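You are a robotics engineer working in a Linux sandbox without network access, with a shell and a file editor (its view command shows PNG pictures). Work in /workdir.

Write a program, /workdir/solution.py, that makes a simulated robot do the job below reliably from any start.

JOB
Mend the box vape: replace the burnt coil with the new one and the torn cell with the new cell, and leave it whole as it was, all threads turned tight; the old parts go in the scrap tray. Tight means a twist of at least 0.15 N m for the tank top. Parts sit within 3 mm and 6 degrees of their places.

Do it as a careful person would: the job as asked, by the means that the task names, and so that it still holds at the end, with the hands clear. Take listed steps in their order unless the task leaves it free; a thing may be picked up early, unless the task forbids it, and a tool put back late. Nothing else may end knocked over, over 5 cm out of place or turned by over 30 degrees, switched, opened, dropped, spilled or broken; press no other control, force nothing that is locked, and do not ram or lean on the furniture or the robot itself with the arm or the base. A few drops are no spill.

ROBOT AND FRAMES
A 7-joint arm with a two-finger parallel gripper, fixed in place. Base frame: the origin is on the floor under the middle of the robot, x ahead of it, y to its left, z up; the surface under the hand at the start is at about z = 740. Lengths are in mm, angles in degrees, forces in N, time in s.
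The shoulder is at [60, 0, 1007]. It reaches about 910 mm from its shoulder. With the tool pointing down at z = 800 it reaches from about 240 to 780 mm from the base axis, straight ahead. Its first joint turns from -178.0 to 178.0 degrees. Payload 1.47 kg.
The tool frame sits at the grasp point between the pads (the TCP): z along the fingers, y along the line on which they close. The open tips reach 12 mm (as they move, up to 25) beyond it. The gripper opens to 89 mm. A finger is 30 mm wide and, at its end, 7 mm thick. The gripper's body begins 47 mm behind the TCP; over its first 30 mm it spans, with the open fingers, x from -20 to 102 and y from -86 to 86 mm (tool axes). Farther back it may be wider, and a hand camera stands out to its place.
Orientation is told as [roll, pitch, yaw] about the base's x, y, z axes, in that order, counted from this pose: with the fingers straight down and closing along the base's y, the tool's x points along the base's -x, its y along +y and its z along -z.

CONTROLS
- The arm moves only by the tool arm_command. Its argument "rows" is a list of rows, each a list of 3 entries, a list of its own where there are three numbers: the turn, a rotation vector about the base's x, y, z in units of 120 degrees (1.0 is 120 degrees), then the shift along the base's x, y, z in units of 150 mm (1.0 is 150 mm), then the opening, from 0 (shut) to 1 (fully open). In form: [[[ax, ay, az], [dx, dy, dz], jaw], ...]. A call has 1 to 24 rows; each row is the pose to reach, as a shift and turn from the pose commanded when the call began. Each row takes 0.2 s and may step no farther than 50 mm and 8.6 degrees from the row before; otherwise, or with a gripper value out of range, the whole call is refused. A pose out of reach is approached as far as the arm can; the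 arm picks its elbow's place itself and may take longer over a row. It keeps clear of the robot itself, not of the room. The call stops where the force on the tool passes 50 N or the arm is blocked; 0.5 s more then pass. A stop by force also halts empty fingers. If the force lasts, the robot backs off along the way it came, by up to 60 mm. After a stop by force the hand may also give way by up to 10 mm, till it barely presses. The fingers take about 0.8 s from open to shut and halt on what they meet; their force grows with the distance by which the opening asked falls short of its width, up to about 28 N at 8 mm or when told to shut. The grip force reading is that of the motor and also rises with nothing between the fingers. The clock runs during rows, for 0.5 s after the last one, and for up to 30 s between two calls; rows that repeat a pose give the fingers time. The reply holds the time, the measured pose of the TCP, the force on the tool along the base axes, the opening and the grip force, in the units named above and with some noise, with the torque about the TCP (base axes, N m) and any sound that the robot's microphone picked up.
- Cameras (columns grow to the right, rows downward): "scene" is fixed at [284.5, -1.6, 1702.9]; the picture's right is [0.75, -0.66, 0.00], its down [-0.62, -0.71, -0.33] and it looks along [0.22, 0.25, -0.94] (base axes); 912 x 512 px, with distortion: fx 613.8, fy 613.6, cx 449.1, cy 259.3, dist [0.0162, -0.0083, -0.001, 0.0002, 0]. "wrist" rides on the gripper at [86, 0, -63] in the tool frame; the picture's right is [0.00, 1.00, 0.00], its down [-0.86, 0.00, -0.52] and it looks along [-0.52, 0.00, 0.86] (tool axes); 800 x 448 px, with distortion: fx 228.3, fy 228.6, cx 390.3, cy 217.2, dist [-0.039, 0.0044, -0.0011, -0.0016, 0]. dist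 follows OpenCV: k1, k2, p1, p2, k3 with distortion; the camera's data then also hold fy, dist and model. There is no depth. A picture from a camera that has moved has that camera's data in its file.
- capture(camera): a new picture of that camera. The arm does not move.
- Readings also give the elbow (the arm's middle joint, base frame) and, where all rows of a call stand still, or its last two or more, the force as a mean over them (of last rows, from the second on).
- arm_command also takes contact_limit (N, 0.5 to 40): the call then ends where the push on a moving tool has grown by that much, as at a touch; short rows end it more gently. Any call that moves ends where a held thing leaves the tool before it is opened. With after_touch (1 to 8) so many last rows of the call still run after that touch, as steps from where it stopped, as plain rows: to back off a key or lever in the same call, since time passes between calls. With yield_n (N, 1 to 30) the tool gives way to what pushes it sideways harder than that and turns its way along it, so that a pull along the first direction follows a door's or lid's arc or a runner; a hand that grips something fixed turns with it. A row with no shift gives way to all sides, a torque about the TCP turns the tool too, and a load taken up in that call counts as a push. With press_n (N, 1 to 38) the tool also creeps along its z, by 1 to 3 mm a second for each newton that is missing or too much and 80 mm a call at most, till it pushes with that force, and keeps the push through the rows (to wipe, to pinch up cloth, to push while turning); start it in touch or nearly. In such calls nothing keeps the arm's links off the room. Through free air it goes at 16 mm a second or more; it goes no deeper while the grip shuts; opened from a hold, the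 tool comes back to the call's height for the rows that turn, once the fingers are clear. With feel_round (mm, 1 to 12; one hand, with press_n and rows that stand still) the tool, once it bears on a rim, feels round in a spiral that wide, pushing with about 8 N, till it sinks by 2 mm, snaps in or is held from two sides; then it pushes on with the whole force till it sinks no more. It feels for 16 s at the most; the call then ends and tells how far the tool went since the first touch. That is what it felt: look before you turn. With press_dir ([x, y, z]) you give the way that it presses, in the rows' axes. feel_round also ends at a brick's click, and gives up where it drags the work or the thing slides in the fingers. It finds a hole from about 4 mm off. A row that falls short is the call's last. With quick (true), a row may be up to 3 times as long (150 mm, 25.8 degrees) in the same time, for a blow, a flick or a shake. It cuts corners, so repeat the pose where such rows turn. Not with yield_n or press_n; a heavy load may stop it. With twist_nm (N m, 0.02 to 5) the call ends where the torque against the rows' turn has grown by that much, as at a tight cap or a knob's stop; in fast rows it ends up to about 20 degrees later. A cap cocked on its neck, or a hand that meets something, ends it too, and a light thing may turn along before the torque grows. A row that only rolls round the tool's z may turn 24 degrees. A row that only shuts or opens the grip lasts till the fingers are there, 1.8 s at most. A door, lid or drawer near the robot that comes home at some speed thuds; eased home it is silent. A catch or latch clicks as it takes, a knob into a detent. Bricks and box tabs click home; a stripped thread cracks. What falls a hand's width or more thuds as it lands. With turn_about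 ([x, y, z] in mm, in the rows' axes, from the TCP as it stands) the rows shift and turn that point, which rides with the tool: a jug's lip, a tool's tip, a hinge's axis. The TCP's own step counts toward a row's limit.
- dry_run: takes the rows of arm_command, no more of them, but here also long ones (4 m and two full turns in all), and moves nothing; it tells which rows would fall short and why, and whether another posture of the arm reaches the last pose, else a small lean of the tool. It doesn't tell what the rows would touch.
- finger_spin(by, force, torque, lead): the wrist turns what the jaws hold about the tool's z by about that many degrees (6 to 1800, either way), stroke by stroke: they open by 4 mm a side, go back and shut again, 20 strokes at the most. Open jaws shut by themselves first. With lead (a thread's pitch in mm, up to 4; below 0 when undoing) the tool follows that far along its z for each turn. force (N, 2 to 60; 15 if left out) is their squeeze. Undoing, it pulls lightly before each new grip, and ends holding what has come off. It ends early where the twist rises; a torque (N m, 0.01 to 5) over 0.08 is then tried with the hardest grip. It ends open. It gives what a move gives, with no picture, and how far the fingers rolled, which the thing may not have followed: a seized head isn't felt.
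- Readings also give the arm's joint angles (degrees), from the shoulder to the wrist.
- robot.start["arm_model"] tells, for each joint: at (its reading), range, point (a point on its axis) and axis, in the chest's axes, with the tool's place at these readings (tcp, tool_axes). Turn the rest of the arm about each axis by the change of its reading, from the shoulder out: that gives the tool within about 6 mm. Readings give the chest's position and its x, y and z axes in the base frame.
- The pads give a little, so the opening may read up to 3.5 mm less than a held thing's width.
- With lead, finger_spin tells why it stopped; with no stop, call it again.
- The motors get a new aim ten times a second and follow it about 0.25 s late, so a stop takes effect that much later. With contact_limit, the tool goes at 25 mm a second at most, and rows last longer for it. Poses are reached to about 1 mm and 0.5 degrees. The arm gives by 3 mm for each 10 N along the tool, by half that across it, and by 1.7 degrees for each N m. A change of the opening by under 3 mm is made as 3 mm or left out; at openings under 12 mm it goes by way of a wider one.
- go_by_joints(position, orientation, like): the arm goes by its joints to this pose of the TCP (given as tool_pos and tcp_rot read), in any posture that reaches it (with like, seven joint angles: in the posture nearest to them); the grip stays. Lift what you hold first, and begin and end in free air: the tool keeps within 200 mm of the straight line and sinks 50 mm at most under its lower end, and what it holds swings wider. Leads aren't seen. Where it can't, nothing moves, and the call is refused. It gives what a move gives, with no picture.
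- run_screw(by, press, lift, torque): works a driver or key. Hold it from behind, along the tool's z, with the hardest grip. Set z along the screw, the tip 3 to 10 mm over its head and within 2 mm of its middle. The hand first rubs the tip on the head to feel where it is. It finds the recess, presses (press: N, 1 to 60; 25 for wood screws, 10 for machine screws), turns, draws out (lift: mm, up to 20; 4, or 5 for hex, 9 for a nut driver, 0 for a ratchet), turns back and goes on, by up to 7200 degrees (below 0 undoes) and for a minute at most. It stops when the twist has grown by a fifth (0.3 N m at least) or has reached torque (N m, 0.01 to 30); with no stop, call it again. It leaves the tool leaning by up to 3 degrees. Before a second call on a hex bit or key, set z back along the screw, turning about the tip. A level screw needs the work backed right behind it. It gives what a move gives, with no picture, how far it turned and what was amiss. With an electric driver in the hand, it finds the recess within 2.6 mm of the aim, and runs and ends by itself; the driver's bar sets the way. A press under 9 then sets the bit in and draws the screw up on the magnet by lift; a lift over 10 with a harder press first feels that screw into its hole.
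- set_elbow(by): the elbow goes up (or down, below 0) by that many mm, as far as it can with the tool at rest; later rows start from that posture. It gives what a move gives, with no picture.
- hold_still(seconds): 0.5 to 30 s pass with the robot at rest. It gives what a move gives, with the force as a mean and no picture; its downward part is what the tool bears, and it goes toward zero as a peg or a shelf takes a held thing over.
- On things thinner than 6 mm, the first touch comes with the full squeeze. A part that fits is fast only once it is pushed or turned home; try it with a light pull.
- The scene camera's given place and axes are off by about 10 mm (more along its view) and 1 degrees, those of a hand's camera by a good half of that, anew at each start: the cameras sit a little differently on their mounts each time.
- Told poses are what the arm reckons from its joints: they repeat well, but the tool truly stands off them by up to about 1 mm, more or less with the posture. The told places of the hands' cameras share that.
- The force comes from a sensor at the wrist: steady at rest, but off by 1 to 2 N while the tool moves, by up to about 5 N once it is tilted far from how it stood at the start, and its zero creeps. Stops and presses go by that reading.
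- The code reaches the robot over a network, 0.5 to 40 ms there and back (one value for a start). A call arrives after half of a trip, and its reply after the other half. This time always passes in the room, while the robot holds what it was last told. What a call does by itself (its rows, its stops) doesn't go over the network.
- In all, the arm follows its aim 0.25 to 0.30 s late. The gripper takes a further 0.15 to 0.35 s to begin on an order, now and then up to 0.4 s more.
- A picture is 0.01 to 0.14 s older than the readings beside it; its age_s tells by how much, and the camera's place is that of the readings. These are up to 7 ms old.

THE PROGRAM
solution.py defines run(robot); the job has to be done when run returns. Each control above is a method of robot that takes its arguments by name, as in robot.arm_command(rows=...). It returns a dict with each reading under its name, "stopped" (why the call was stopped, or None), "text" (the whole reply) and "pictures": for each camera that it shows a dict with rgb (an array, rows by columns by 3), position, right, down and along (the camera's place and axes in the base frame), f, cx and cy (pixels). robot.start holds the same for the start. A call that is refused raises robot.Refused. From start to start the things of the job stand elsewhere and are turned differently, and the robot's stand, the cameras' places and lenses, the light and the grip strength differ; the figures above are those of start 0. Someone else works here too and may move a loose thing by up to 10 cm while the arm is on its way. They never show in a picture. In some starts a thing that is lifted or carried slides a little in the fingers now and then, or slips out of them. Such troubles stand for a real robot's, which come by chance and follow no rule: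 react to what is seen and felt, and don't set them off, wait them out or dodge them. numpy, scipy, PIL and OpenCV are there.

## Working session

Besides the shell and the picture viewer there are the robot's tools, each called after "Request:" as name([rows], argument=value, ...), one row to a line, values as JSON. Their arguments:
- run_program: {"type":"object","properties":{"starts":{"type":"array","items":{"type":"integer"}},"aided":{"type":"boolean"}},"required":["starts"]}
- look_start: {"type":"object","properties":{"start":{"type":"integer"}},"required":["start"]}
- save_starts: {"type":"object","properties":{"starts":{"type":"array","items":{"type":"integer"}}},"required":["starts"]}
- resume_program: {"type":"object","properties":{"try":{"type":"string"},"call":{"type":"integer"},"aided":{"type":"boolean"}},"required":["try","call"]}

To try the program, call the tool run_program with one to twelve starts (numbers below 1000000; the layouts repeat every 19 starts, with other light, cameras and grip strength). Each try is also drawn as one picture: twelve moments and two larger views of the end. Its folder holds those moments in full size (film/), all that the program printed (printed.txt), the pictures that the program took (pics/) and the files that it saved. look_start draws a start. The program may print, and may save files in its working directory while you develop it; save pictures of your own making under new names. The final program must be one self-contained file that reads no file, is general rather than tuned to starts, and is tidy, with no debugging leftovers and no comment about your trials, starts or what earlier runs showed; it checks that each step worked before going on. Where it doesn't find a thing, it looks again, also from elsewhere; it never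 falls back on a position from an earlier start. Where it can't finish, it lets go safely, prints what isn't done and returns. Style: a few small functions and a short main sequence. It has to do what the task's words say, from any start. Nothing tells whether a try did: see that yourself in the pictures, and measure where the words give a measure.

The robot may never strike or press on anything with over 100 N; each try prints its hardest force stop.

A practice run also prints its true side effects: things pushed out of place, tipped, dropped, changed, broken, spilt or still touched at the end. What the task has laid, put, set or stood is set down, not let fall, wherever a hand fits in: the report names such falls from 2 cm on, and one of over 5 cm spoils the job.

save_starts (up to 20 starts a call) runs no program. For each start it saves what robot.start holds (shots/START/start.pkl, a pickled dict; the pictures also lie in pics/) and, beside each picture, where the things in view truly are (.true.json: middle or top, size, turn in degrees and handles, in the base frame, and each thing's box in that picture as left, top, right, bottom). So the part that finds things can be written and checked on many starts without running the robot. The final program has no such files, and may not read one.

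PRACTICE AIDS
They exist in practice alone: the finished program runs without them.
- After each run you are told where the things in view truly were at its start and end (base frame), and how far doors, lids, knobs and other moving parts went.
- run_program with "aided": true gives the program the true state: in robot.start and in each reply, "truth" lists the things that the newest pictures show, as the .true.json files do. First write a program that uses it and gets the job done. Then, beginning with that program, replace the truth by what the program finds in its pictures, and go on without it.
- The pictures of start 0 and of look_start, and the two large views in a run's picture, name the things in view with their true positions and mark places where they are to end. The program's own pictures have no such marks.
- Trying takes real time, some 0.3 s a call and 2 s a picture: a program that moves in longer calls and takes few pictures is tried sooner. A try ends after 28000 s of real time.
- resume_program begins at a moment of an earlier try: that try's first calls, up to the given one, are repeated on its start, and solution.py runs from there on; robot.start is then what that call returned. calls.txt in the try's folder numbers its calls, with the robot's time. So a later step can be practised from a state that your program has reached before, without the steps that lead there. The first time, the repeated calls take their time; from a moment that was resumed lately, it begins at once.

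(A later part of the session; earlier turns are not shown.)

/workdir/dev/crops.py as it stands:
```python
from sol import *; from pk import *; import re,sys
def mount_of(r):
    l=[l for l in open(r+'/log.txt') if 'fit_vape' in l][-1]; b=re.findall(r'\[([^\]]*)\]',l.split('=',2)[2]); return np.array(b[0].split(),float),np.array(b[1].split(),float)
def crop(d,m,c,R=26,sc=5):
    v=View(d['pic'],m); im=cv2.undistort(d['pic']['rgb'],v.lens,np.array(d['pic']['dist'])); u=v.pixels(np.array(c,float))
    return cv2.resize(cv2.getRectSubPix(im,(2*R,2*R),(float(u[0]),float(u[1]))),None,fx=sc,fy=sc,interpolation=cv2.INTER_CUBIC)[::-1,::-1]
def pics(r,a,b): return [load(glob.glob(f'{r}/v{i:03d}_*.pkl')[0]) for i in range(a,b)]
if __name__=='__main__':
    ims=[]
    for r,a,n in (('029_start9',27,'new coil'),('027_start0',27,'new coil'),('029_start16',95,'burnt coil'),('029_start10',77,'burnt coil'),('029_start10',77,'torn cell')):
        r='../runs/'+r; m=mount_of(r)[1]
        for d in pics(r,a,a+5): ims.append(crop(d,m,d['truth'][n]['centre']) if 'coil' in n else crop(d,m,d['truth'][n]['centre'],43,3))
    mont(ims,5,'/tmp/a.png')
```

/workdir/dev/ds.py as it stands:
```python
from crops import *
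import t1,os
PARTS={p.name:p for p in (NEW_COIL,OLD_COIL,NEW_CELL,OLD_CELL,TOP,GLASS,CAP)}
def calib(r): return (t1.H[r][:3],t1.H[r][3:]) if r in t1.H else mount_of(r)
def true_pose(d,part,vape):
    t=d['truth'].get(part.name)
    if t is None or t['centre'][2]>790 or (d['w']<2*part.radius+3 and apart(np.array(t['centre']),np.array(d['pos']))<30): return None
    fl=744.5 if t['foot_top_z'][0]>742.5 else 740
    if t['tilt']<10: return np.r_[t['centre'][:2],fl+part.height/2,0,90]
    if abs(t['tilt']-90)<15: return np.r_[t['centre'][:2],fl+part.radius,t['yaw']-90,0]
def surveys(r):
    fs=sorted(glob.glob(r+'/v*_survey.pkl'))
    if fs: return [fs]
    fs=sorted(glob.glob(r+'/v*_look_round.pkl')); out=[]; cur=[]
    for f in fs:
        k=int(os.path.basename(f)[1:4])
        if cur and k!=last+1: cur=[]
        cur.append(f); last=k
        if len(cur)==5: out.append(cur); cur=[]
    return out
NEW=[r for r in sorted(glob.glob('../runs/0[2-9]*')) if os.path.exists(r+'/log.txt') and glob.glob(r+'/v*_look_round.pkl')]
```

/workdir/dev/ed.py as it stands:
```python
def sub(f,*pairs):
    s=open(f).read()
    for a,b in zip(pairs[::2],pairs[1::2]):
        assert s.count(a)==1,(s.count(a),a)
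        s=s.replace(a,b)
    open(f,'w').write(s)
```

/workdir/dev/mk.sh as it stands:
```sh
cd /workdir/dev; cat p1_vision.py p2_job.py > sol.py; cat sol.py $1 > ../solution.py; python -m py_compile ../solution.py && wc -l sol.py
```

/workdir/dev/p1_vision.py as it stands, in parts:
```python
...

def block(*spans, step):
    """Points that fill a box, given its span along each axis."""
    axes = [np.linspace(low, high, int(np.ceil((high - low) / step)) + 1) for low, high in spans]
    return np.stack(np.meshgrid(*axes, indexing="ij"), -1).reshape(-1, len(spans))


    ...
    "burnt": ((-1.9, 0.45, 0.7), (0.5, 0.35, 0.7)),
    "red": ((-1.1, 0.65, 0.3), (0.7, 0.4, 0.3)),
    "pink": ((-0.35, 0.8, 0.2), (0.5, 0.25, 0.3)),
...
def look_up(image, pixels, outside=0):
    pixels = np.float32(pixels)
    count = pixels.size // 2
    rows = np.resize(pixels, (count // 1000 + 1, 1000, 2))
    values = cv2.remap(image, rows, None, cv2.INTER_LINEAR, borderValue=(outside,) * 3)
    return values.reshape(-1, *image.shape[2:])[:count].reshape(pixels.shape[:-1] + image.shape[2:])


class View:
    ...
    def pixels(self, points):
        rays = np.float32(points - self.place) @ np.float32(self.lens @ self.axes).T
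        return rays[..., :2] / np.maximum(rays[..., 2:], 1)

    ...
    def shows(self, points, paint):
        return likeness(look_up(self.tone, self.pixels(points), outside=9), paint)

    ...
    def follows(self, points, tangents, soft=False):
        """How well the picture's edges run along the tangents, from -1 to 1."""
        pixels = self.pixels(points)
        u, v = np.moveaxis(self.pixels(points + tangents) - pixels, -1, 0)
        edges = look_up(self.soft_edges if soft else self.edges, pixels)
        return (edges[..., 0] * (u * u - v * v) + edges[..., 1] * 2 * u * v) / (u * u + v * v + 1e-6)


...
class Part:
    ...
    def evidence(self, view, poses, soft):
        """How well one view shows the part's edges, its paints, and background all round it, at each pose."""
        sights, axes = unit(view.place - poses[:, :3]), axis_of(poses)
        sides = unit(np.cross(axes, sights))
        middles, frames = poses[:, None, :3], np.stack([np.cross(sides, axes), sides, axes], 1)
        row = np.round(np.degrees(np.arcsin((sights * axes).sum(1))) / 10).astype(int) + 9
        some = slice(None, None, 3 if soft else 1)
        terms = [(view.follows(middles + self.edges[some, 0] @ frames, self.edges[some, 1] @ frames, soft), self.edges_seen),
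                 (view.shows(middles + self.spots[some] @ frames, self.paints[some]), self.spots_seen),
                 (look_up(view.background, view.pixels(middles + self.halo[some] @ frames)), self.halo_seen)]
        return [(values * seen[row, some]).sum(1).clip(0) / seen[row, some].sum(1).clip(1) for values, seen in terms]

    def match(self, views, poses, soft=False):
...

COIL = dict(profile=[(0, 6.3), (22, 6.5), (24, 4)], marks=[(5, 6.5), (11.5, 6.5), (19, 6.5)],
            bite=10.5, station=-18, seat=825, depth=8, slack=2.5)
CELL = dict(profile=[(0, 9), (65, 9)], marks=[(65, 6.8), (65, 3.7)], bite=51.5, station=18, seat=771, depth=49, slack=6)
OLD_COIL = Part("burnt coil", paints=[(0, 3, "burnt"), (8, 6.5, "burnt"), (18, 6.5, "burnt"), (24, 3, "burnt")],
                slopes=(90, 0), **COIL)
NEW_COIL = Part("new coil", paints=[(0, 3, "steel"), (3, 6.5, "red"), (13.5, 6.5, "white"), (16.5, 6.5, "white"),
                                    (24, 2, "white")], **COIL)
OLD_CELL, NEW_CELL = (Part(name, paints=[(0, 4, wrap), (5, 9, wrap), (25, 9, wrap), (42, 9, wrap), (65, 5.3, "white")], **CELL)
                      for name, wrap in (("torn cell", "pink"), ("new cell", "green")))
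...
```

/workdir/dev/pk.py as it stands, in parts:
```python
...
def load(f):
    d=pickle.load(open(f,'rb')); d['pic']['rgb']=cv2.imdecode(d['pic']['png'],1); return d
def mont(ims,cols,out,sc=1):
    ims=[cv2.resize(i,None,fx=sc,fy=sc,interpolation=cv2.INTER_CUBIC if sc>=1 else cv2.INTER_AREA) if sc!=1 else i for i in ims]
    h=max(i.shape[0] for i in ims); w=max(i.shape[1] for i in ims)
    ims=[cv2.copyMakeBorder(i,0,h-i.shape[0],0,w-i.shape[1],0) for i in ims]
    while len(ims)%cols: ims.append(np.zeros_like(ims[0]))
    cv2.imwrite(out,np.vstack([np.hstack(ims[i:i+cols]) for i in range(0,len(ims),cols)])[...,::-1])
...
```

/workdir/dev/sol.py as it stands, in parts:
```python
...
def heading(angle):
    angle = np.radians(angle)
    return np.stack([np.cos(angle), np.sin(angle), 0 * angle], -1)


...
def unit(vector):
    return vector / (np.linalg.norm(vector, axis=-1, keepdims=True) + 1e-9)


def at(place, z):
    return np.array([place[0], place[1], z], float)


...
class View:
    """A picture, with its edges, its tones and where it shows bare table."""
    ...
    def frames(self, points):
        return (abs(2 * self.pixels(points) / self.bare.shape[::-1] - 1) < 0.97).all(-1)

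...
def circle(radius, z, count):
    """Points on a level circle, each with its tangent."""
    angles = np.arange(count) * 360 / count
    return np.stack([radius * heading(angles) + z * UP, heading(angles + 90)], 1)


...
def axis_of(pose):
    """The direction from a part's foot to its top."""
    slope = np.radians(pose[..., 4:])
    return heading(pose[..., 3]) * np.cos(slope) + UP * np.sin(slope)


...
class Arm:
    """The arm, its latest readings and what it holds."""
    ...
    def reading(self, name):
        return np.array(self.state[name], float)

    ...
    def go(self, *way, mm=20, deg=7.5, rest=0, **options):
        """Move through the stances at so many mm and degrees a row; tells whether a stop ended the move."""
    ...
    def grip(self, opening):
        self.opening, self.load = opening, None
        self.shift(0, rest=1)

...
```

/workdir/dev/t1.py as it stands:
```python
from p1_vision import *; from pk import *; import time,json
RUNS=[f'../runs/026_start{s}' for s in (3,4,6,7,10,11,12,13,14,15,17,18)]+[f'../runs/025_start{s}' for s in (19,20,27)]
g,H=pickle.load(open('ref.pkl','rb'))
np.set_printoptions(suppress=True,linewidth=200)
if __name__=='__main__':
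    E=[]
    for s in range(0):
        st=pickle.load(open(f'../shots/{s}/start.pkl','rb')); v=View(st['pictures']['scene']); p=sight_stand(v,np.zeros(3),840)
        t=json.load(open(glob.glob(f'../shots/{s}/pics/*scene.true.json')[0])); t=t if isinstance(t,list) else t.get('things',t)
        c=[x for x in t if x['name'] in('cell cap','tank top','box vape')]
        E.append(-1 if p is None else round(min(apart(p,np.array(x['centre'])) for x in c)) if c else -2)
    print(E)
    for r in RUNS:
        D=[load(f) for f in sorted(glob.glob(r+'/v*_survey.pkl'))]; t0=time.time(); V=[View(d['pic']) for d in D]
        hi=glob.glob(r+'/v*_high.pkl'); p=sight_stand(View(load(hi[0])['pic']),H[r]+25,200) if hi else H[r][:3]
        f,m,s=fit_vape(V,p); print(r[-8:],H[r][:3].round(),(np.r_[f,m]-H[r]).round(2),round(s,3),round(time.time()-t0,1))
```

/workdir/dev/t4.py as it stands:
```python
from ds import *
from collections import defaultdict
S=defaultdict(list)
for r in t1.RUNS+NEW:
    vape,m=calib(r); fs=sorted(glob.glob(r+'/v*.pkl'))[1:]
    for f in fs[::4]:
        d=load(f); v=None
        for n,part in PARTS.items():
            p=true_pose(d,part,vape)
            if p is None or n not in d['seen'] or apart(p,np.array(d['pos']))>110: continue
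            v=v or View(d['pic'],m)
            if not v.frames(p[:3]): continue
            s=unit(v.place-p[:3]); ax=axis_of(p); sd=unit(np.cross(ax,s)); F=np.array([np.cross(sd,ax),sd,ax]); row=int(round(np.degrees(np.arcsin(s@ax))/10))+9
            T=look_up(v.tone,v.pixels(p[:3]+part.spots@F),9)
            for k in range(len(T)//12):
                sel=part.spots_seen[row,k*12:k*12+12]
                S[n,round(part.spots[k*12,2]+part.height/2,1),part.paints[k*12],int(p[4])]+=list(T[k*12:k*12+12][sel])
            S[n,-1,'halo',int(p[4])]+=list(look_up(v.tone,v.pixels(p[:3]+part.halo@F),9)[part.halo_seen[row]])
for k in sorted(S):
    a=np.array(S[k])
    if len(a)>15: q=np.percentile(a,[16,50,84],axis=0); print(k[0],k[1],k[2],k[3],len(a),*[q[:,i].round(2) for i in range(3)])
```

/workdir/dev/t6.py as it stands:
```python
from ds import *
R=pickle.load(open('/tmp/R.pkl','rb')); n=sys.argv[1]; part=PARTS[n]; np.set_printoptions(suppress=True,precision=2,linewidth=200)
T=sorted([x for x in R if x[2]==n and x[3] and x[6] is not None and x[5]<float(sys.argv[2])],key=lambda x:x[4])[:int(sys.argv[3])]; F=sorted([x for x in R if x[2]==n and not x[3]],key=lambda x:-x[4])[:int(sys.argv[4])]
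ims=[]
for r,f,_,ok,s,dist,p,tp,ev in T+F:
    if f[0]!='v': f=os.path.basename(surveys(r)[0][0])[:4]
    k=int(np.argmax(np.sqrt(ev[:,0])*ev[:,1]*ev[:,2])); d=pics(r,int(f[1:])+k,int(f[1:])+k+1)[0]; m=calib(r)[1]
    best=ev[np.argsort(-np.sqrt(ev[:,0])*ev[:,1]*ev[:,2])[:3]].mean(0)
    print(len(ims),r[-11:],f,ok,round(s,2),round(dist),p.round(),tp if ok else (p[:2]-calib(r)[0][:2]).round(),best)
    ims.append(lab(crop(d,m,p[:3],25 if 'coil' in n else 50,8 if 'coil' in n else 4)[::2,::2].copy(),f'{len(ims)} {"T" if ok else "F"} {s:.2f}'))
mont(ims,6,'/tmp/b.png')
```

Request:
resume_program(try="029_start2", call=350)

```text
start 2: the program ran to its end; ended at 552 s after 3 calls; force stops 0; side effects: none; picture: runs/031_start2/film.png
truly, at the start (base frame, mm): new coil middle [617.0, 287.0, 752.0], turned -41.0 degrees; tank glass middle [570.0, 193.0, 845.0], turned -90.0 degrees; new cell middle [701.0, 387.0, 772.0], turned 18.0 degrees; tank top middle [570.0, 193.0, 853.0], turned -90.0 degrees; drip tip middle [570.0, 193.0, 878.0], turned -90.0 degrees; cell cap middle [570.0, 157.0, 831.0], turned -90.0 degrees; scrap top [560.0, -15.0, 744.0], turned -90.0 degrees; thumb nut middle [490.0, -190.0, 747.0], turned -90.0 degrees; bearing bar middle [535.0, -260.0, 747.0], turned -90.0 degrees; thumb nut middle [550.0, -190.0, 747.0], turned -90.0 degrees; side frame middle [535.0, -375.0, 775.0], turned -90.0 degrees; bearing bar middle [535.0, -315.0, 747.0], turned -90.0 degrees; thumb nut middle [610.0, -190.0, 747.0], turned -90.0 degrees; side frame middle [535.0, -435.0, 775.0], turned -90.0 degrees; mill hopper middle [670.0, -295.0, 761.0], turned -90.0 degrees; scrap tray middle [560.0, -15.0, 750.0], turned -90.0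 degrees
truly, at the end (base frame, mm): tank glass middle [570.0, 192.0, 845.0], turned 50.0 degrees; new cell middle [701.0, 387.0, 772.0], turned 18.0 degrees; tank top middle [569.0, 192.0, 853.0], turned 114.0 degrees; drip tip middle [569.0, 192.0, 878.0], turned 114.0 degrees; cell cap middle [472.0, 220.0, 750.0], turned 143.0 degrees; torn cell middle [536.0, 11.0, 776.0], turned -104.0 degrees; spares holder middle [540.0, 345.0, 753.0], turned -90.0 degrees; box vape middle [569.0, 174.0, 790.0], turned -90.0 degrees; vape leaflet middle [793.0, 111.0, 873.0], turned -88.0 degrees; scrap tray middle [561.0, -15.0, 750.0], turned -90.0 degrees
[169.7, -66.0, -94.1, 71.9, -66.0, 93.5, 31.9] [333.7, 2.9, 1123.1] [ 5.956e+02  3.356e+02  9.301e+02 -1.000e-01  2.000e-01  2.095e+02]
time: 551.0
tool_pos: [613.6, 346.4, 929.8]
tcp_rot: [-0.2, -0.1, 143.3]
ft_force: [-0.3, 0.3, -0.3]
moment: [-0.05, -0.05, -0.01]
grip_width: 88.5
grip_force: 0.1
joint angles: [175.2, -71.8, -88.6, 62.8, -74.3, 99.2, 96.3]
elbow: [341.1, 29.2, 1100.1]
out of reach, approached as far as the arm can: row 10 (row 10: joint 1 at its end (1 is at the shoulder); short by 4.0 mm and 6.0 degrees)
joints allow a turn about the tool's z of: [80.0, -270.0]
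chest position: [0.1, -0.1, 1007.0]
chest axes: [[1.0, 0.0, 0.0], [0.0, 1.0, 0.0], [0.0, 0.0, 1.0]]
time: 551.8
tool_pos: [614.8, 346.1, 929.9]
tcp_rot: [-0.2, -0.1, 141.6]
ft_force: [-0.4, 0.3, 0.2]
moment: [-0.06, -0.07, -0.02]
grip_width: 88.5
grip_force: 0.0
joint angles: [175.4, -71.7, -88.8, 62.5, -74.1, 99.1, 97.8]
elbow: [340.9, 30.0, 1100.1]
out of reach, approached as far as the arm can: row 1 (row 1: joint 1 at its end (1 is at the shoulder); short by 4.0 mm and 4.0 degrees)
joints allow a turn about the tool's z of: [70.0, -270.0]
chest position: [0.1, -0.1, 1007.0]
chest axes: [[1.0, 0.0, 0.0], [0.0, 1.0, 0.0], [0.0, 0.0, 1.0]]
```

```bash
cd /workdir/dev; cat > x1.py <<'E'

def run(robot):
    np.set_printoptions(suppress=True,precision=0,linewidth=200)
    a=Arm(robot); a.grip(32)
    for r in (430,520,620):
      for tw in (90,270,120,60):
        b=15
        a.state=robot.go_by_joints(position=[*(500*heading(b))[:2],1050],orientation=[0,0,b+tw],like=[b,10,0,100,0,70,180-tw])
        p=r*heading(b)
        s=np.r_[p[:2],940,0,-19,b+tw]; a.go(s,rest=1); j0=a.reading('joint angles')
        s[4]=71
        try:
            a.go(s,rest=1); j1=a.reading('joint angles'); e=a.reading('elbow'); e1=abs(a.stance-s).max()
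            d=robot.dry_run(rows=[[[0,0,0],[0,0,-175/150],0.3]])['text']
            s[4]=0; a.go(s,rest=1)
            print(r,tw,j0,j1,e,e1.round(),a.reading('joint angles'),abs(a.stance-s).max().round(),d[:90].replace('\n',' '))
        except Exception as ex: print(r,tw,ex)
E
sh mk.sh x1.py
```

```text
933 sol.py
```

Request:
run_program(starts=[0])

```text
start 0: the program ran to its end; ended at 139 s after 61 calls; force stops 0; side effects: none; picture: runs/032_start0/film.png
truly, at the start (base frame, mm): new coil middle [487.0, 297.0, 752.0], turned 45.0 degrees; tank glass middle [570.0, 193.0, 845.0], turned -90.0 degrees; new cell middle [602.0, 354.0, 772.0], turned 128.0 degrees; tank top middle [570.0, 193.0, 853.0], turned -90.0 degrees; drip tip middle [570.0, 193.0, 878.0], turned -90.0 degrees; cell cap middle [570.0, 157.0, 831.0], turned -90.0 degrees; scrap top [560.0, -15.0, 744.0], turned -90.0 degrees; box vape middle [570.0, 175.0, 790.0], turned -90.0 degrees; spares holder middle [540.0, 345.0, 753.0], turned -90.0 degrees
truly, at the end (base frame, mm): new coil middle [487.0, 297.0, 752.0], turned 45.0 degrees; tank glass middle [570.0, 193.0, 845.0], turned -90.0 degrees; new cell middle [602.0, 354.0, 772.0], turned 128.0 degrees; tank top middle [570.0, 193.0, 853.0], turned -90.0 degrees; drip tip middle [570.0, 193.0, 878.0], turned -90.0 degrees; cell cap middle [570.0, 157.0, 831.0], turned -90.0 degrees; scrap top [560.0, -15.0, 744.0], turned -90.0 degrees; box vape middle [570.0, 175.0, 790.0], turned -90.0 degrees; vape leaflet middle [805.0, 236.0, 873.0], turned -92.0 degrees; scrap tray middle [560.0, -15.0, 750.0], turned -90.0 degrees; spares holder middle [540.0, 345.0, 753.0], turned -90.0 degrees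; thumb nut middle [610.0, -190.0, 747.0], turned -90.0 degrees; thumb nut middle [550.0, -190.0, 747.0], turned -90.0 degrees; thumb nut middle [670.0, -190.0, 747.0], turned -90.0 degrees; thumb nut middle [490.0, -190.0, 747.0], turned -90.0 degrees
430 90 [ 13. -16.  -6. 138.  20.  61.  72.] [ 20.  14.  32. 125. -56. 102. 150.] [ 160.   66. 1280.] 0.0 [ 10. -17.   7. 138.   3.  58.  90.] 1.0 every row is in reach
430 270 [ 17. -15.  10. 137. -18.  62. -69.] [  11.   11.  -28.  129.   57.   98. -148.] [ 165.   -5. 1286.] 1.0 [ 18. -17.  -1. 139.  -0.  58. -87.] 0.0 every row is in reach
430 120 [ 12.  -8.  -3. 130.  16.  70.  47.] [ -4. -13.  56. 150. -67.  70. 140.] [  28.   46. 1299.] 0.0 [ 13. -17.   4. 139.   1.  58.  62.] 1.0 every row is in reach
430 60 [ 16. -23.  -7. 147.  19.  49. 103.] [ 27.  29.  17. 101. -39. 117. 156.] [ 219.   98. 1239.] 1.0 [ 12. -17.   5. 139.   2.  58. 120.] 1.0 every row is in reach
520 90 [ 11.   2.  -2. 121.  22.  62.  73.] [ 37.  25.   8. 108. -58.  99. 141.] [ 191.  108. 1251.] 0.0 [ 14.   0.   3. 122.   0.  58.  92.] 0.0 every row is in reach
520 270 [ 21.   3.   4. 119. -22.  63. -69.] [  -5.   22.   -6.  112.   60.   96. -141.] [ 219.  -21. 1258.] 1.0 [ 15.   0.   2. 121.   0.  58. -88.] 1.0 every row is in reach
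520 120 [  8.   9.   2. 111.  16.  73.  48.] [ 23.   6.  22. 135. -79.  77. 140.] [ 126.   49. 1293.] 0.0 [ 12.   0.   5. 121.  -0.  58.  63.] 0.0 every row is in reach
520 60 [  9.  -5.   1. 130.  23.  49. 101.] [ 39.  44.  -1.  76. -40. 119. 143.] [ 248.  149. 1182.] 1.0 [ 17.   0.  -0. 122.   0.  58. 122.] 0.0 every row is in reach
620 90 [11. 20. -2. 96. 21. 67. 75.] [ 51.  41. -16.  86. -53.  92. 128.] [ 215.  170. 1196.] 0.0 [21. 19. -5. 97.  2. 64. 90.] 0.0 every row is in reach
620 270 [ 19.  21.   6.  95. -23.  69. -72.] [ -19.   38.   17.   90.   54.   89. -128.] [ 274.  -59. 1206.] 1.0 [ 11.  19.   7.  97.  -2.  64. -87.] 0.0 every row is in reach
620 120 [10. 28.  0. 84. 16. 80. 51.] [ 48.  20. -10. 116. -79.  69. 134.] [ 168.  105. 1264.] 1.0 [19. 19. -2. 97.  1. 64. 61.] 0.0 every row is in reach
620 60 [ 12.  13.  -1. 108.  22.  52. 103.] [ 38.  74. -18.  21. -33. 127. 120.] [ 302.  170. 1040.] 8.0 [ 20.  19.  -4.  97.   1.  64. 121.] 0.0 every row is in reach
```

```bash
cd /workdir/dev; sh mk.sh; python crops.py; cat pk.py
```

```text
933 sol.py
import pickle,glob,cv2,numpy as np
def load(f):
    d=pickle.load(open(f,'rb')); d['pic']['rgb']=cv2.imdecode(d['pic']['png'],1); return d
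def mont(ims,cols,out,sc=1):
    ims=[cv2.resize(i,None,fx=sc,fy=sc,interpolation=cv2.INTER_CUBIC if sc>=1 else cv2.INTER_AREA) if sc!=1 else i for i in ims]
    h=max(i.shape[0] for i in ims); w=max(i.shape[1] for i in ims)
    ims=[cv2.copyMakeBorder(i,0,h-i.shape[0],0,w-i.shape[1],0) for i in ims]
    while len(ims)%cols: ims.append(np.zeros_like(ims[0]))
    cv2.imwrite(out,np.vstack([np.hstack(ims[i:i+cols]) for i in range(0,len(ims),cols)])[...,::-1])
def lab(im,t):
    im=np.ascontiguousarray(im); cv2.putText(im,t,(4,14),0,0.45,(255,0,0),1); return im
```

View /tmp/a.png

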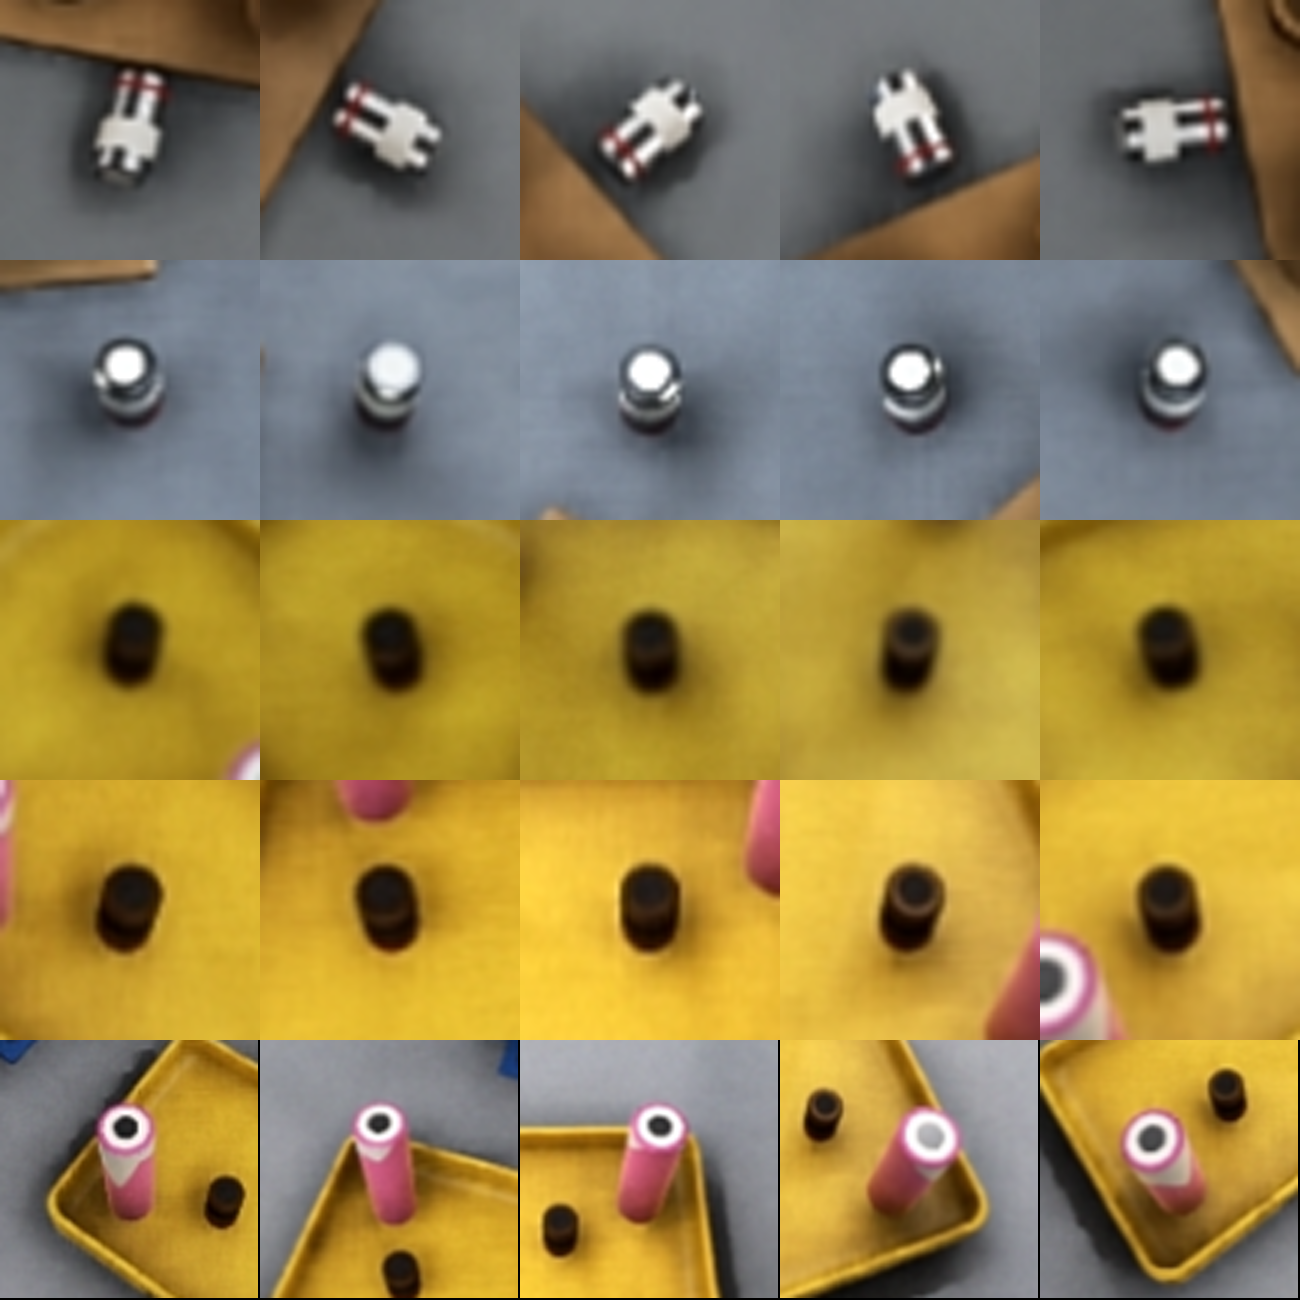

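```bash
cd /workdir/dev; cat > e.py <<'E'
from ed import sub
sub('p1_vision.py',
'''        terms = [(view.follows(middles + self.edges[some, 0] @ frames, self.edges[some, 1] @ frames, soft), self.edges_seen),
                 (view.shows(middles + self.spots[some] @ frames, self.paints[some]), self.spots_seen),
                 (look_up(view.background, view.pixels(middles + self.halo[some] @ frames)), self.halo_seen)]
        return [(values * seen[row, some]).sum(1).clip(0) / seen[row, some].sum(1).clip(1) for values, seen in terms]
''',
'''        edges = view.follows(middles + self.edges[some, 0] @ frames, self.edges[some, 1] @ frames, soft)
        halo = look_up(view.background, view.pixels(middles + self.halo[some] @ frames))
        spots = view.shows(middles + self.spots[some] @ frames, self.paints[some])
        spots, seen = (each.reshape(len(poses), len(self.spots) // 12, -1) for each in (spots, self.spots_seen[row, some]))
        paints = np.exp(mean_of(np.log(mean_of(spots, seen) + 0.02), seen.any(2)))
        return mean_of(edges, self.edges_seen[row, some]).clip(0), paints, mean_of(halo, self.halo_seen[row, some])
''',
'''def block(*spans''','''def mean_of(values, counted):
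    return (values * counted).sum(-1) / counted.sum(-1).clip(1)


def block(*spans''',
'''COIL = dict(profile=[(0, 6.3), (22, 6.5), (24, 4)], marks=[(5, 6.5), (11.5, 6.5), (19, 6.5)],
            bite=10.5, station=-18, seat=825, depth=8, slack=2.5)''',
'''COIL = dict(profile=[(0, 6.3), (22, 6.5), (24, 4)], marks=[], bite=10.5, station=-18, seat=825, depth=8, slack=2.5,
            slopes=(90, 0))''',
'''(24, 3, "burnt")],
                slopes=(90, 0), **COIL)''','''(24, 3, "burnt")], **COIL)''',
'''(42, 9, wrap), (65, 5.3, "white")], **CELL)''','''(42, 9, wrap), (65, 5.3, "white")], **CELL)''',
'"red": ((-1.1, 0.65, 0.3), (0.7, 0.4, 0.3))','"red": ((-1.1, 0.65, 0.3), (0.7, 0.35, 0.3))')
E
python e.py; sh mk.sh; time python t5.py
```

```text
938 sol.py
60
new coil TRUE 3:0.28 4:0.24L 4:0.28 22:0.23 63:0.34 83:0.37 84:0.36 89:0.34 95:0.41 95:0.39 95:0.37 96:0.41 101:0.40 104:0.39 104:0.36 119:0.44 119:0.44 120:0.45 138:0.24L! 140:0.22L 148:0.38 148:0.39 150:0.38 151:0.41 152:0.34 152:0.34 167:0.44 175:0.44 175:0.21L 176:0.33 186:0.45 189:0.31 189:0.32 192:0.31 199:0.26L! 201:0.23L! 201:0.21L! 229:0.35 235:0.41 239:0.15L! 244:0.30 263:0.48 272:0.29 286:0.34 287:0.34 288:0.37 315:0.38
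   FALSE 202:0.13 42:0.13 326:0.12 223:0.12 317:0.12 229:0.11 345:0.11 333:0.11 192:0.11 230:0.11 9:0.11 230:0.11 237:0.10 303:0.10
burnt coil TRUE 63:0.48 133:0.26 150:0.16 153:0.27 173:0.20 174:0.14 174:0.13 180:0.13 180:0.04 180:0.07! 182:0.08! 182:0.08 182:0.09 189:0.35 214:0.16 222:0.07! 236:0.09 274:0.08! 276:0.15! 288:0.18! 297:0.14! 312:0.10! 328:0.14!
   FALSE 155:0.20 78:0.19 156:0.19 120:0.19 120:0.18 154:0.18 153:0.17 175:0.17 120:0.17 177:0.17 154:0.17 150:0.16 179:0.16 225:0.16
new cell TRUE 3:0.51L 22:0.43 42:0.45 71:0.54 78:0.41 78:0.40 78:0.47 86:0.51 90:0.49 99:0.42 99:0.45 100:0.48 103:0.43L! 124:0.47 126:0.41 128:0.45 148:0.43 152:0.40 152:0.40 153:0.18! 153:0.17! 153:0.17! 153:0.19! 153:0.18! 157:0.25! 158:0.49 162:0.17 164:0.31L 166:0.39L 166:0.31L! 166:0.31L! 181:0.49 181:0.47 181:0.49 182:0.48 182:0.43 183:0.39L 189:0.50 198:0.22! 207:0.29 214:0.47 215:0.47 240:0.35 246:0.43 247:0.36 247:0.41 247:0.33 248:0.07! 262:0.29 264:0.00! 270:0.41 290:0.00! 300:0.39 318:0.38 318:0.38 321:0.41 340:0.15
   FALSE 249:0.17 148:0.14 114:0.13 123:0.08 123:0.08 49:0.06 122:0.05 184:0.05 67:0.04 64:0.04 72:0.04 125:0.03 77:0.03
torn cell TRUE 115:0.20 148:0.10 152:0.08 199:0.09 309:0.15
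   FALSE 90:0.23 99:0.22 99:0.21 98:0.21 87:0.21 70:0.18 78:0.18 42:0.17 78:0.16 126:0.16 78:0.15 124:0.12 100:0.08 135:0.08
tank top TRUE 2:0.16L! 2:0.34L! 2:0.21L! 3:0.30L! 4:0.57 4:0.43 5:0.34L! 5:0.34L! 7:0.57 54:0.19L! 62:0.50 79:0.58 96:0.48 100:0.47 104:0.44 107:0.48 107:0.47 107:0.50 109:0.53 110:0.48 114:0.43 123:0.54 138:0.47 145:0.35 159:0.39 168:0.37 179:0.30 195:0.46 197:0.44 231:0.23L! 237:0.48 322:0.44
   FALSE 315:0.31 114:0.29 326:0.29 331:0.29 337:0.27 311:0.27 94:0.27 329:0.26 322:0.26 332:0.25 313:0.25 288:0.25 295:0.25 305:0.24
tank glass TRUE 3:0.33L! 3:0.52 9:0.49 59:0.58 69:0.55 93:0.50 134:0.37 137:0.37 138:0.41 165:0.36 182:0.25 182:0.45 194:0.49 225:0.35 239:0.38 244:0.23 278:0.35
   FALSE 110:0.43 117:0.43 4:0.43 29:0.41 100:0.41 107:0.41 106:0.40 114:0.40 107:0.40 293:0.40 63:0.40 110:0.39 294:0.39 115:0.38
cell cap TRUE 3:0.59! 4:0.42! 81:0.57! 99:0.47! 105:0.58! 109:0.53! 120:0.55!
   FALSE 44:0.39 68:0.39 106:0.37 88:0.36 95:0.36 28:0.36 107:0.36 61:0.36 103:0.35 105:0.33 105:0.33 74:0.32 85:0.32 89:0.31
real	5m14.169s
user	10m17.774s
sys	0m0.775s
```

```bash
cd /workdir/dev; python t6.py "torn cell" 400 5 1; cp /tmp/b.png /tmp/b1.png; python t6.py "burnt coil" 200 10 2; cp /tmp/b.png /tmp/b2.png; python t6.py "tank top" 60 8 4; cp /tmp/b.png /tmp/b3.png; python -c "
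import cv2,numpy as np
cv2.imwrite('/tmp/b.png',np.vstack([cv2.imread(f'/tmp/b{i}.png') for i in (1,2,3)]))"
```

```text
0 029_start10 v060 True 0.08 152 [637.  26. 777.   0.  90.] [637.  26. 777.   0.  90.] [0.49 0.29 0.4 ]
1 /027_start0 v072 True 0.09 199 [575.  28. 777.   0.  90.] [574.  27. 777.   0.  90.] [0.47 0.29 0.41]
2 /027_start0 v061 True 0.1 148 [575.  27. 777.   0.  90.] [574.  27. 777.   0.  90.] [0.49 0.31 0.43]
3 029_start16 v071 True 0.15 309 [550.  53. 777.   0.  90.] [548.  55. 777.   0.  90.] [0.43 0.45 0.48]
4 029_start10 v071 True 0.2 115 [637.  27. 777.   0.  90.] [637.  26. 777.   0.  90.] [0.56 0.49 0.54]
5 030_start25 v017 False 0.23 90 [523. -12. 772.   0.  90.] [-47. -86.] [0.53 0.37 0.82]
0 /027_start0 v061 True 0.04 180 [560.  -6. 756.   0.  90.] [559.   -5.  756.5   0.   90. ] [0.29 0.17 0.21]
1 /027_start0 v051 True 0.07 180 [559. -11. 751.  76.   0.] [559.   -5.  756.5   0.   90. ] [0.28 0.22 0.36]
2 029_start10 v027 True 0.08 182 [654.  -6. 756.   0.  90.] [652.   -6.  756.5   0.   90. ] [0.5  0.3  0.33]
3 029_start10 v060 True 0.08 182 [651.  -9. 751.  71.   0.] [653.   -6.  756.5   0.   90. ] [0.31 0.22 0.37]
4 029_start10 v050 True 0.09 182 [653.  -6. 756.   0.  90.] [652.   -6.  756.5   0.   90. ] [0.59 0.3  0.34]
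5 029_start16 v061 True 0.13 174 [566. 103. 756.   0.  90.] [565.  102.  756.5   0.   90. ] [0.63 0.35 0.46]
6 /029_start2 v050 True 0.13 180 [569.  -4. 756.   0.  90.] [568.   -4.  756.5   0.   90. ] [0.59 0.4  0.4 ]
7 /027_start0 v039 True 0.14 174 [559.  -5. 756.   0.  90.] [559.   -5.  756.5   0.   90. ] [0.6  0.34 0.48]
8 029_start10 v071 True 0.16 150 [653.  -5. 756.   0.  90.] [653.   -6.  756.5   0.   90. ] [0.6  0.39 0.47]
9 029_start16 v050 True 0.2 173 [567. 103. 756.   0.  90.] [565.  102.  756.5   0.   90. ] [0.62 0.37 0.62]
10 026_start17 v002 False 0.2 155 [362. 542. 751.  51.   0.] [-130.   86.] [0.17 0.43 0.73]
11 030_start25 v050 False 0.19 78 [ 554. -149.  751.  287.    0.] [ -16. -223.] [0.37 0.39 0.8 ]
0 030_start23 v017 True 0.16 2 [523. 109. 755. 207.   0.] [ 526.  116.  755. -128.    0.] [0.11 0.55 0.86]
1 030_start21 v066 True 0.19 54 [312. 157. 755. 206.  12.] [316. 163. 755.  35.   0.] [0.13 0.59 0.91]
2 030_start34 v017 True 0.21 2 [564. 224. 767.   0.  90.] [551. 197. 755. -88.   0.] [0.14 0.72 0.74]
3 030_start25 v017 True 0.3 3 [486.  63. 755. 279.  12.] [482.  69. 755. -75.   0.] [0.19 0.79 0.87]
4 030_start21 v030 True 0.34 5 [458. 164. 755. 236.  12.] [462. 170. 755. -78.   0.] [0.27 0.73 0.89]
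5 030_start21 v018 True 0.34 2 [459. 164. 755. 236.  12.] [462. 170. 755. -77.   0.] [0.27 0.73 0.89]
6 030_start21 v042 True 0.34 5 [459. 164. 755. 236.  12.] [462. 170. 755. -78.   0.] [0.27 0.74 0.89]
7 /029_start2 v039 True 0.43 4 [473. 188. 767.   0.  90.] [472.   188.   766.75   0.    90.  ] [0.32 0.86 0.88]
8 030_start21 v018 False 0.31 315 [728. 343. 755.  26.   0.] [157. 169.] [0.14 0.71 0.72]
9 029_start16 v061 False 0.29 114 [459. 259. 767.   0.  90.] [-111.  -16.] [0.18 0.72 0.87]
10 030_start31 v028 False 0.29 326 [749. 257. 755.  23.   0.] [179. 182.] [0.13 0.72 0.75]
11 030_start21 v030 False 0.29 331 [697. 410. 755.  48.   0.] [126. 235.] [0.16 0.66 0.69]
```

View /tmp/b.png

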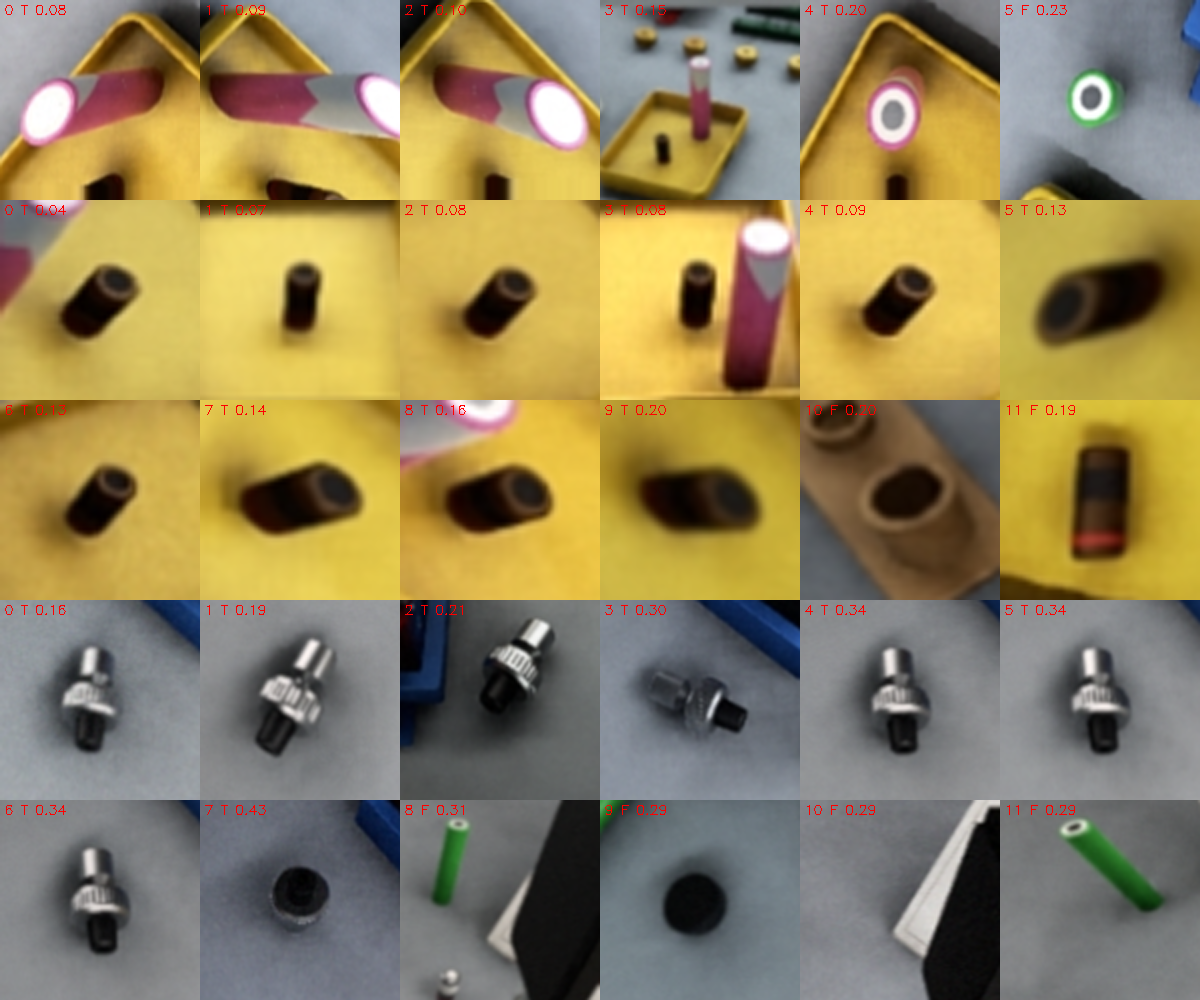

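```bash
cd /workdir/dev; python t4.py | grep -i "burnt\|torn\|cap"; cat > ov.py <<'E'
from ds import *
def overlay(d,m,part,p,R=40,sc=5):
    v=View(d['pic'],m); im=np.ascontiguousarray(crop(d,m,p[:3],R,sc)[::-1,::-1]); u=v.pixels(p[:3])
    s=unit(v.place-p[:3]); ax=axis_of(p); sd=unit(np.cross(ax,s)); F=np.array([np.cross(sd,ax),sd,ax]); row=int(round(np.degrees(np.arcsin(s@ax))/10))+9
    P=p[:3]+part.edges[part.edges_seen[row],0]@F; f=v.follows(P,part.edges[part.edges_seen[row],1]@F)
    for q,g in zip(v.pixels(P),f): cv2.circle(im,tuple(int(x) for x in ((q-u)+R)*sc),2,(0,255,0) if g>.25 else (255,0,0),-1)
    return im[::-1,::-1]
if __name__=='__main__':
    R=pickle.load(open('/tmp/R.pkl','rb')); n=sys.argv[1]; part=PARTS[n]; ims=[]
    T=[x for x in R if x[2]==n and x[3] and x[6] is not None and x[5]<60 and x[7][4]==0]
    for r,f,_,ok,s,dist,p,tp,ev in T[:int(sys.argv[2])]:
        for d in pics(r,int(f[1:]),int(f[1:])+3): ims.append(overlay(d,calib(r)[1],part,p))
    mont(ims,3,'/tmp/b.png')
E
python ov.py "tank top" 3
```

```text
burnt coil -1 halo 90 1019 [-0.47 -0.33 -0.18] [0.23 0.26 0.29] [1.23 1.39 1.53]
burnt coil 8.0 burnt 90 201 [-2.13 -1.92 -1.61] [0.5  0.7  0.84] [1.01 1.3  1.62]
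burnt coil 18.0 burnt 90 141 [-2.37 -2.18 -1.92] [0.48 0.58 0.68] [0.64 0.87 1.27]
burnt coil 24.0 burnt 90 576 [-1.99 -1.73 -1.51] [0.17 0.27 0.36] [0.21 0.43 0.82]
cell cap -1 halo 90 1429 [-0.63 -0.3  -0.06] [-0.02 -0.01 -0.  ] [-0.03 -0.02 -0.01]
cell cap 4.0 black 90 153 [-2.47 -2.12 -1.3 ] [-0.08 -0.03  0.04] [-0.1  -0.04  0.02]
cell cap 15.0 black 90 153 [-2.3  -2.1  -1.76] [-0.06 -0.01  0.05] [-0.11 -0.06  0.01]
cell cap 21.0 black 90 552 [-2.2  -1.95 -1.43] [-0.02  0.02  0.06] [-0.08 -0.03  0.02]
torn cell -1 halo 90 760 [-0.82 -0.43 -0.23] [0.2  0.29 0.34] [0.83 1.44 1.61]
torn cell 5.0 pink 90 54 [-1.06 -0.71 -0.55] [0.7  0.81 0.88] [0.26 0.49 0.96]
torn cell 25.0 pink 90 54 [-0.69 -0.35 -0.24] [0.72 0.8  0.88] [0.15 0.25 0.47]
torn cell 42.0 pink 90 54 [-0.49 -0.21 -0.11] [0.65 0.78 0.85] [0.08 0.14 0.31]
torn cell 65.0 white 90 240 [0.18 0.37 0.55] [0.03 0.06 0.11] [0.05 0.07 0.09]
```

View /tmp/b.png

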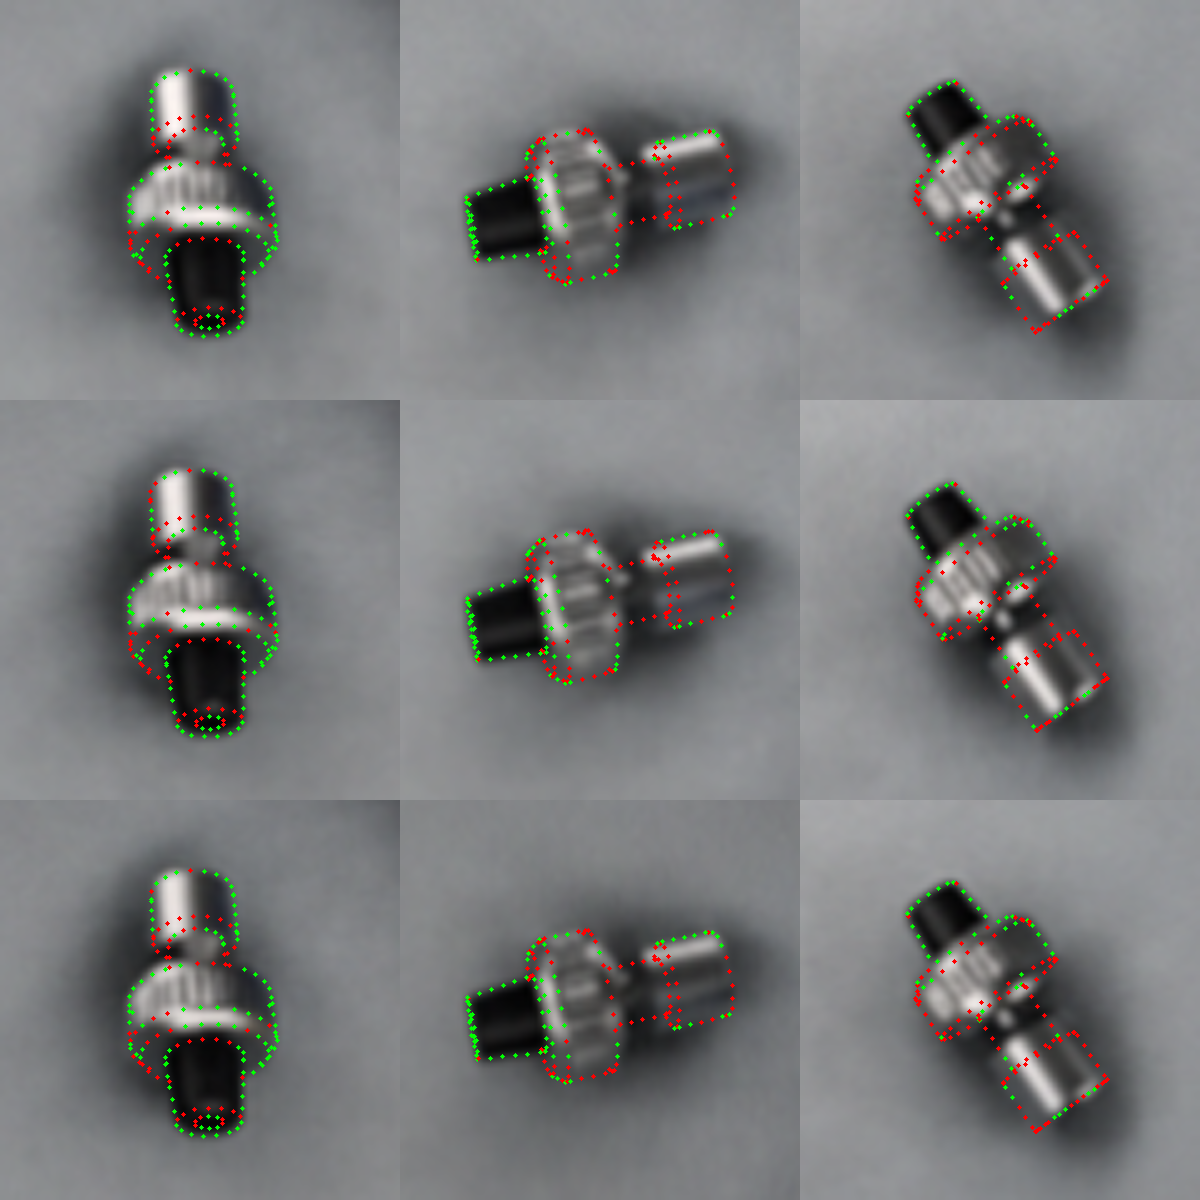

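```bash
cd /workdir/dev; cat > t7.py <<'E'
from ds import *
np.set_printoptions(suppress=True,precision=2,linewidth=200)
for r,a in (('027_start0',61),('029_start10',27),('029_start16',61),('029_start2',50)):
    r='../runs/'+r; m=calib(r)[1]
    for d in pics(r,a,a+5):
        v=View(d['pic'],m); c=np.array(d['truth']['burnt coil']['centre'],float); P=at(c,744)+22*heading(np.arange(0,360,30.))
        if v.frames(P).all(): print(r[-10:],np.median(look_up(v.tone,v.pixels(P)),0),np.median(look_up(v.background,v.pixels(P))).round(2),np.median(look_up(d['pic']['rgb'],v.pixels(P)),0))
E
python t7.py
```

```text
027_start0 [0.37 0.21 0.83] 0.24 [222. 195. 103.]
027_start0 [0.   0.22 0.71] 0.27 [195.5 159.5  88.5]
027_start0 [0.31 0.21 0.83] 0.24 [200.5 176.5  89. ]
29_start10 [0.3  0.19 0.9 ] 0.3 [207. 173.  75.]
29_start10 [0.25 0.19 0.93] 0.39 [233.5 194.   80.5]
29_start10 [0.31 0.18 0.89] 0.31 [220.5 186.5  81. ]
29_start16 [0.05 0.2  0.98] 0.48 [194.  173.5  67.5]
29_start16 [0.24 0.19 0.94] 0.39 [189.  169.   71.5]
29_start16 [0.16 0.2  0.96] 0.42 [192.  169.5  71.5]
29_start16 [0.2  0.2  0.95] 0.39 [196.5 173.   73.5]
029_start2 [0.34 0.22 0.94] 0.34 [196. 163.  73.]
029_start2 [0.33 0.21 0.97] 0.37 [186.5 154.5  66. ]
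029_start2 [0.38 0.22 0.98] 0.38 [186.  153.   65.5]
```

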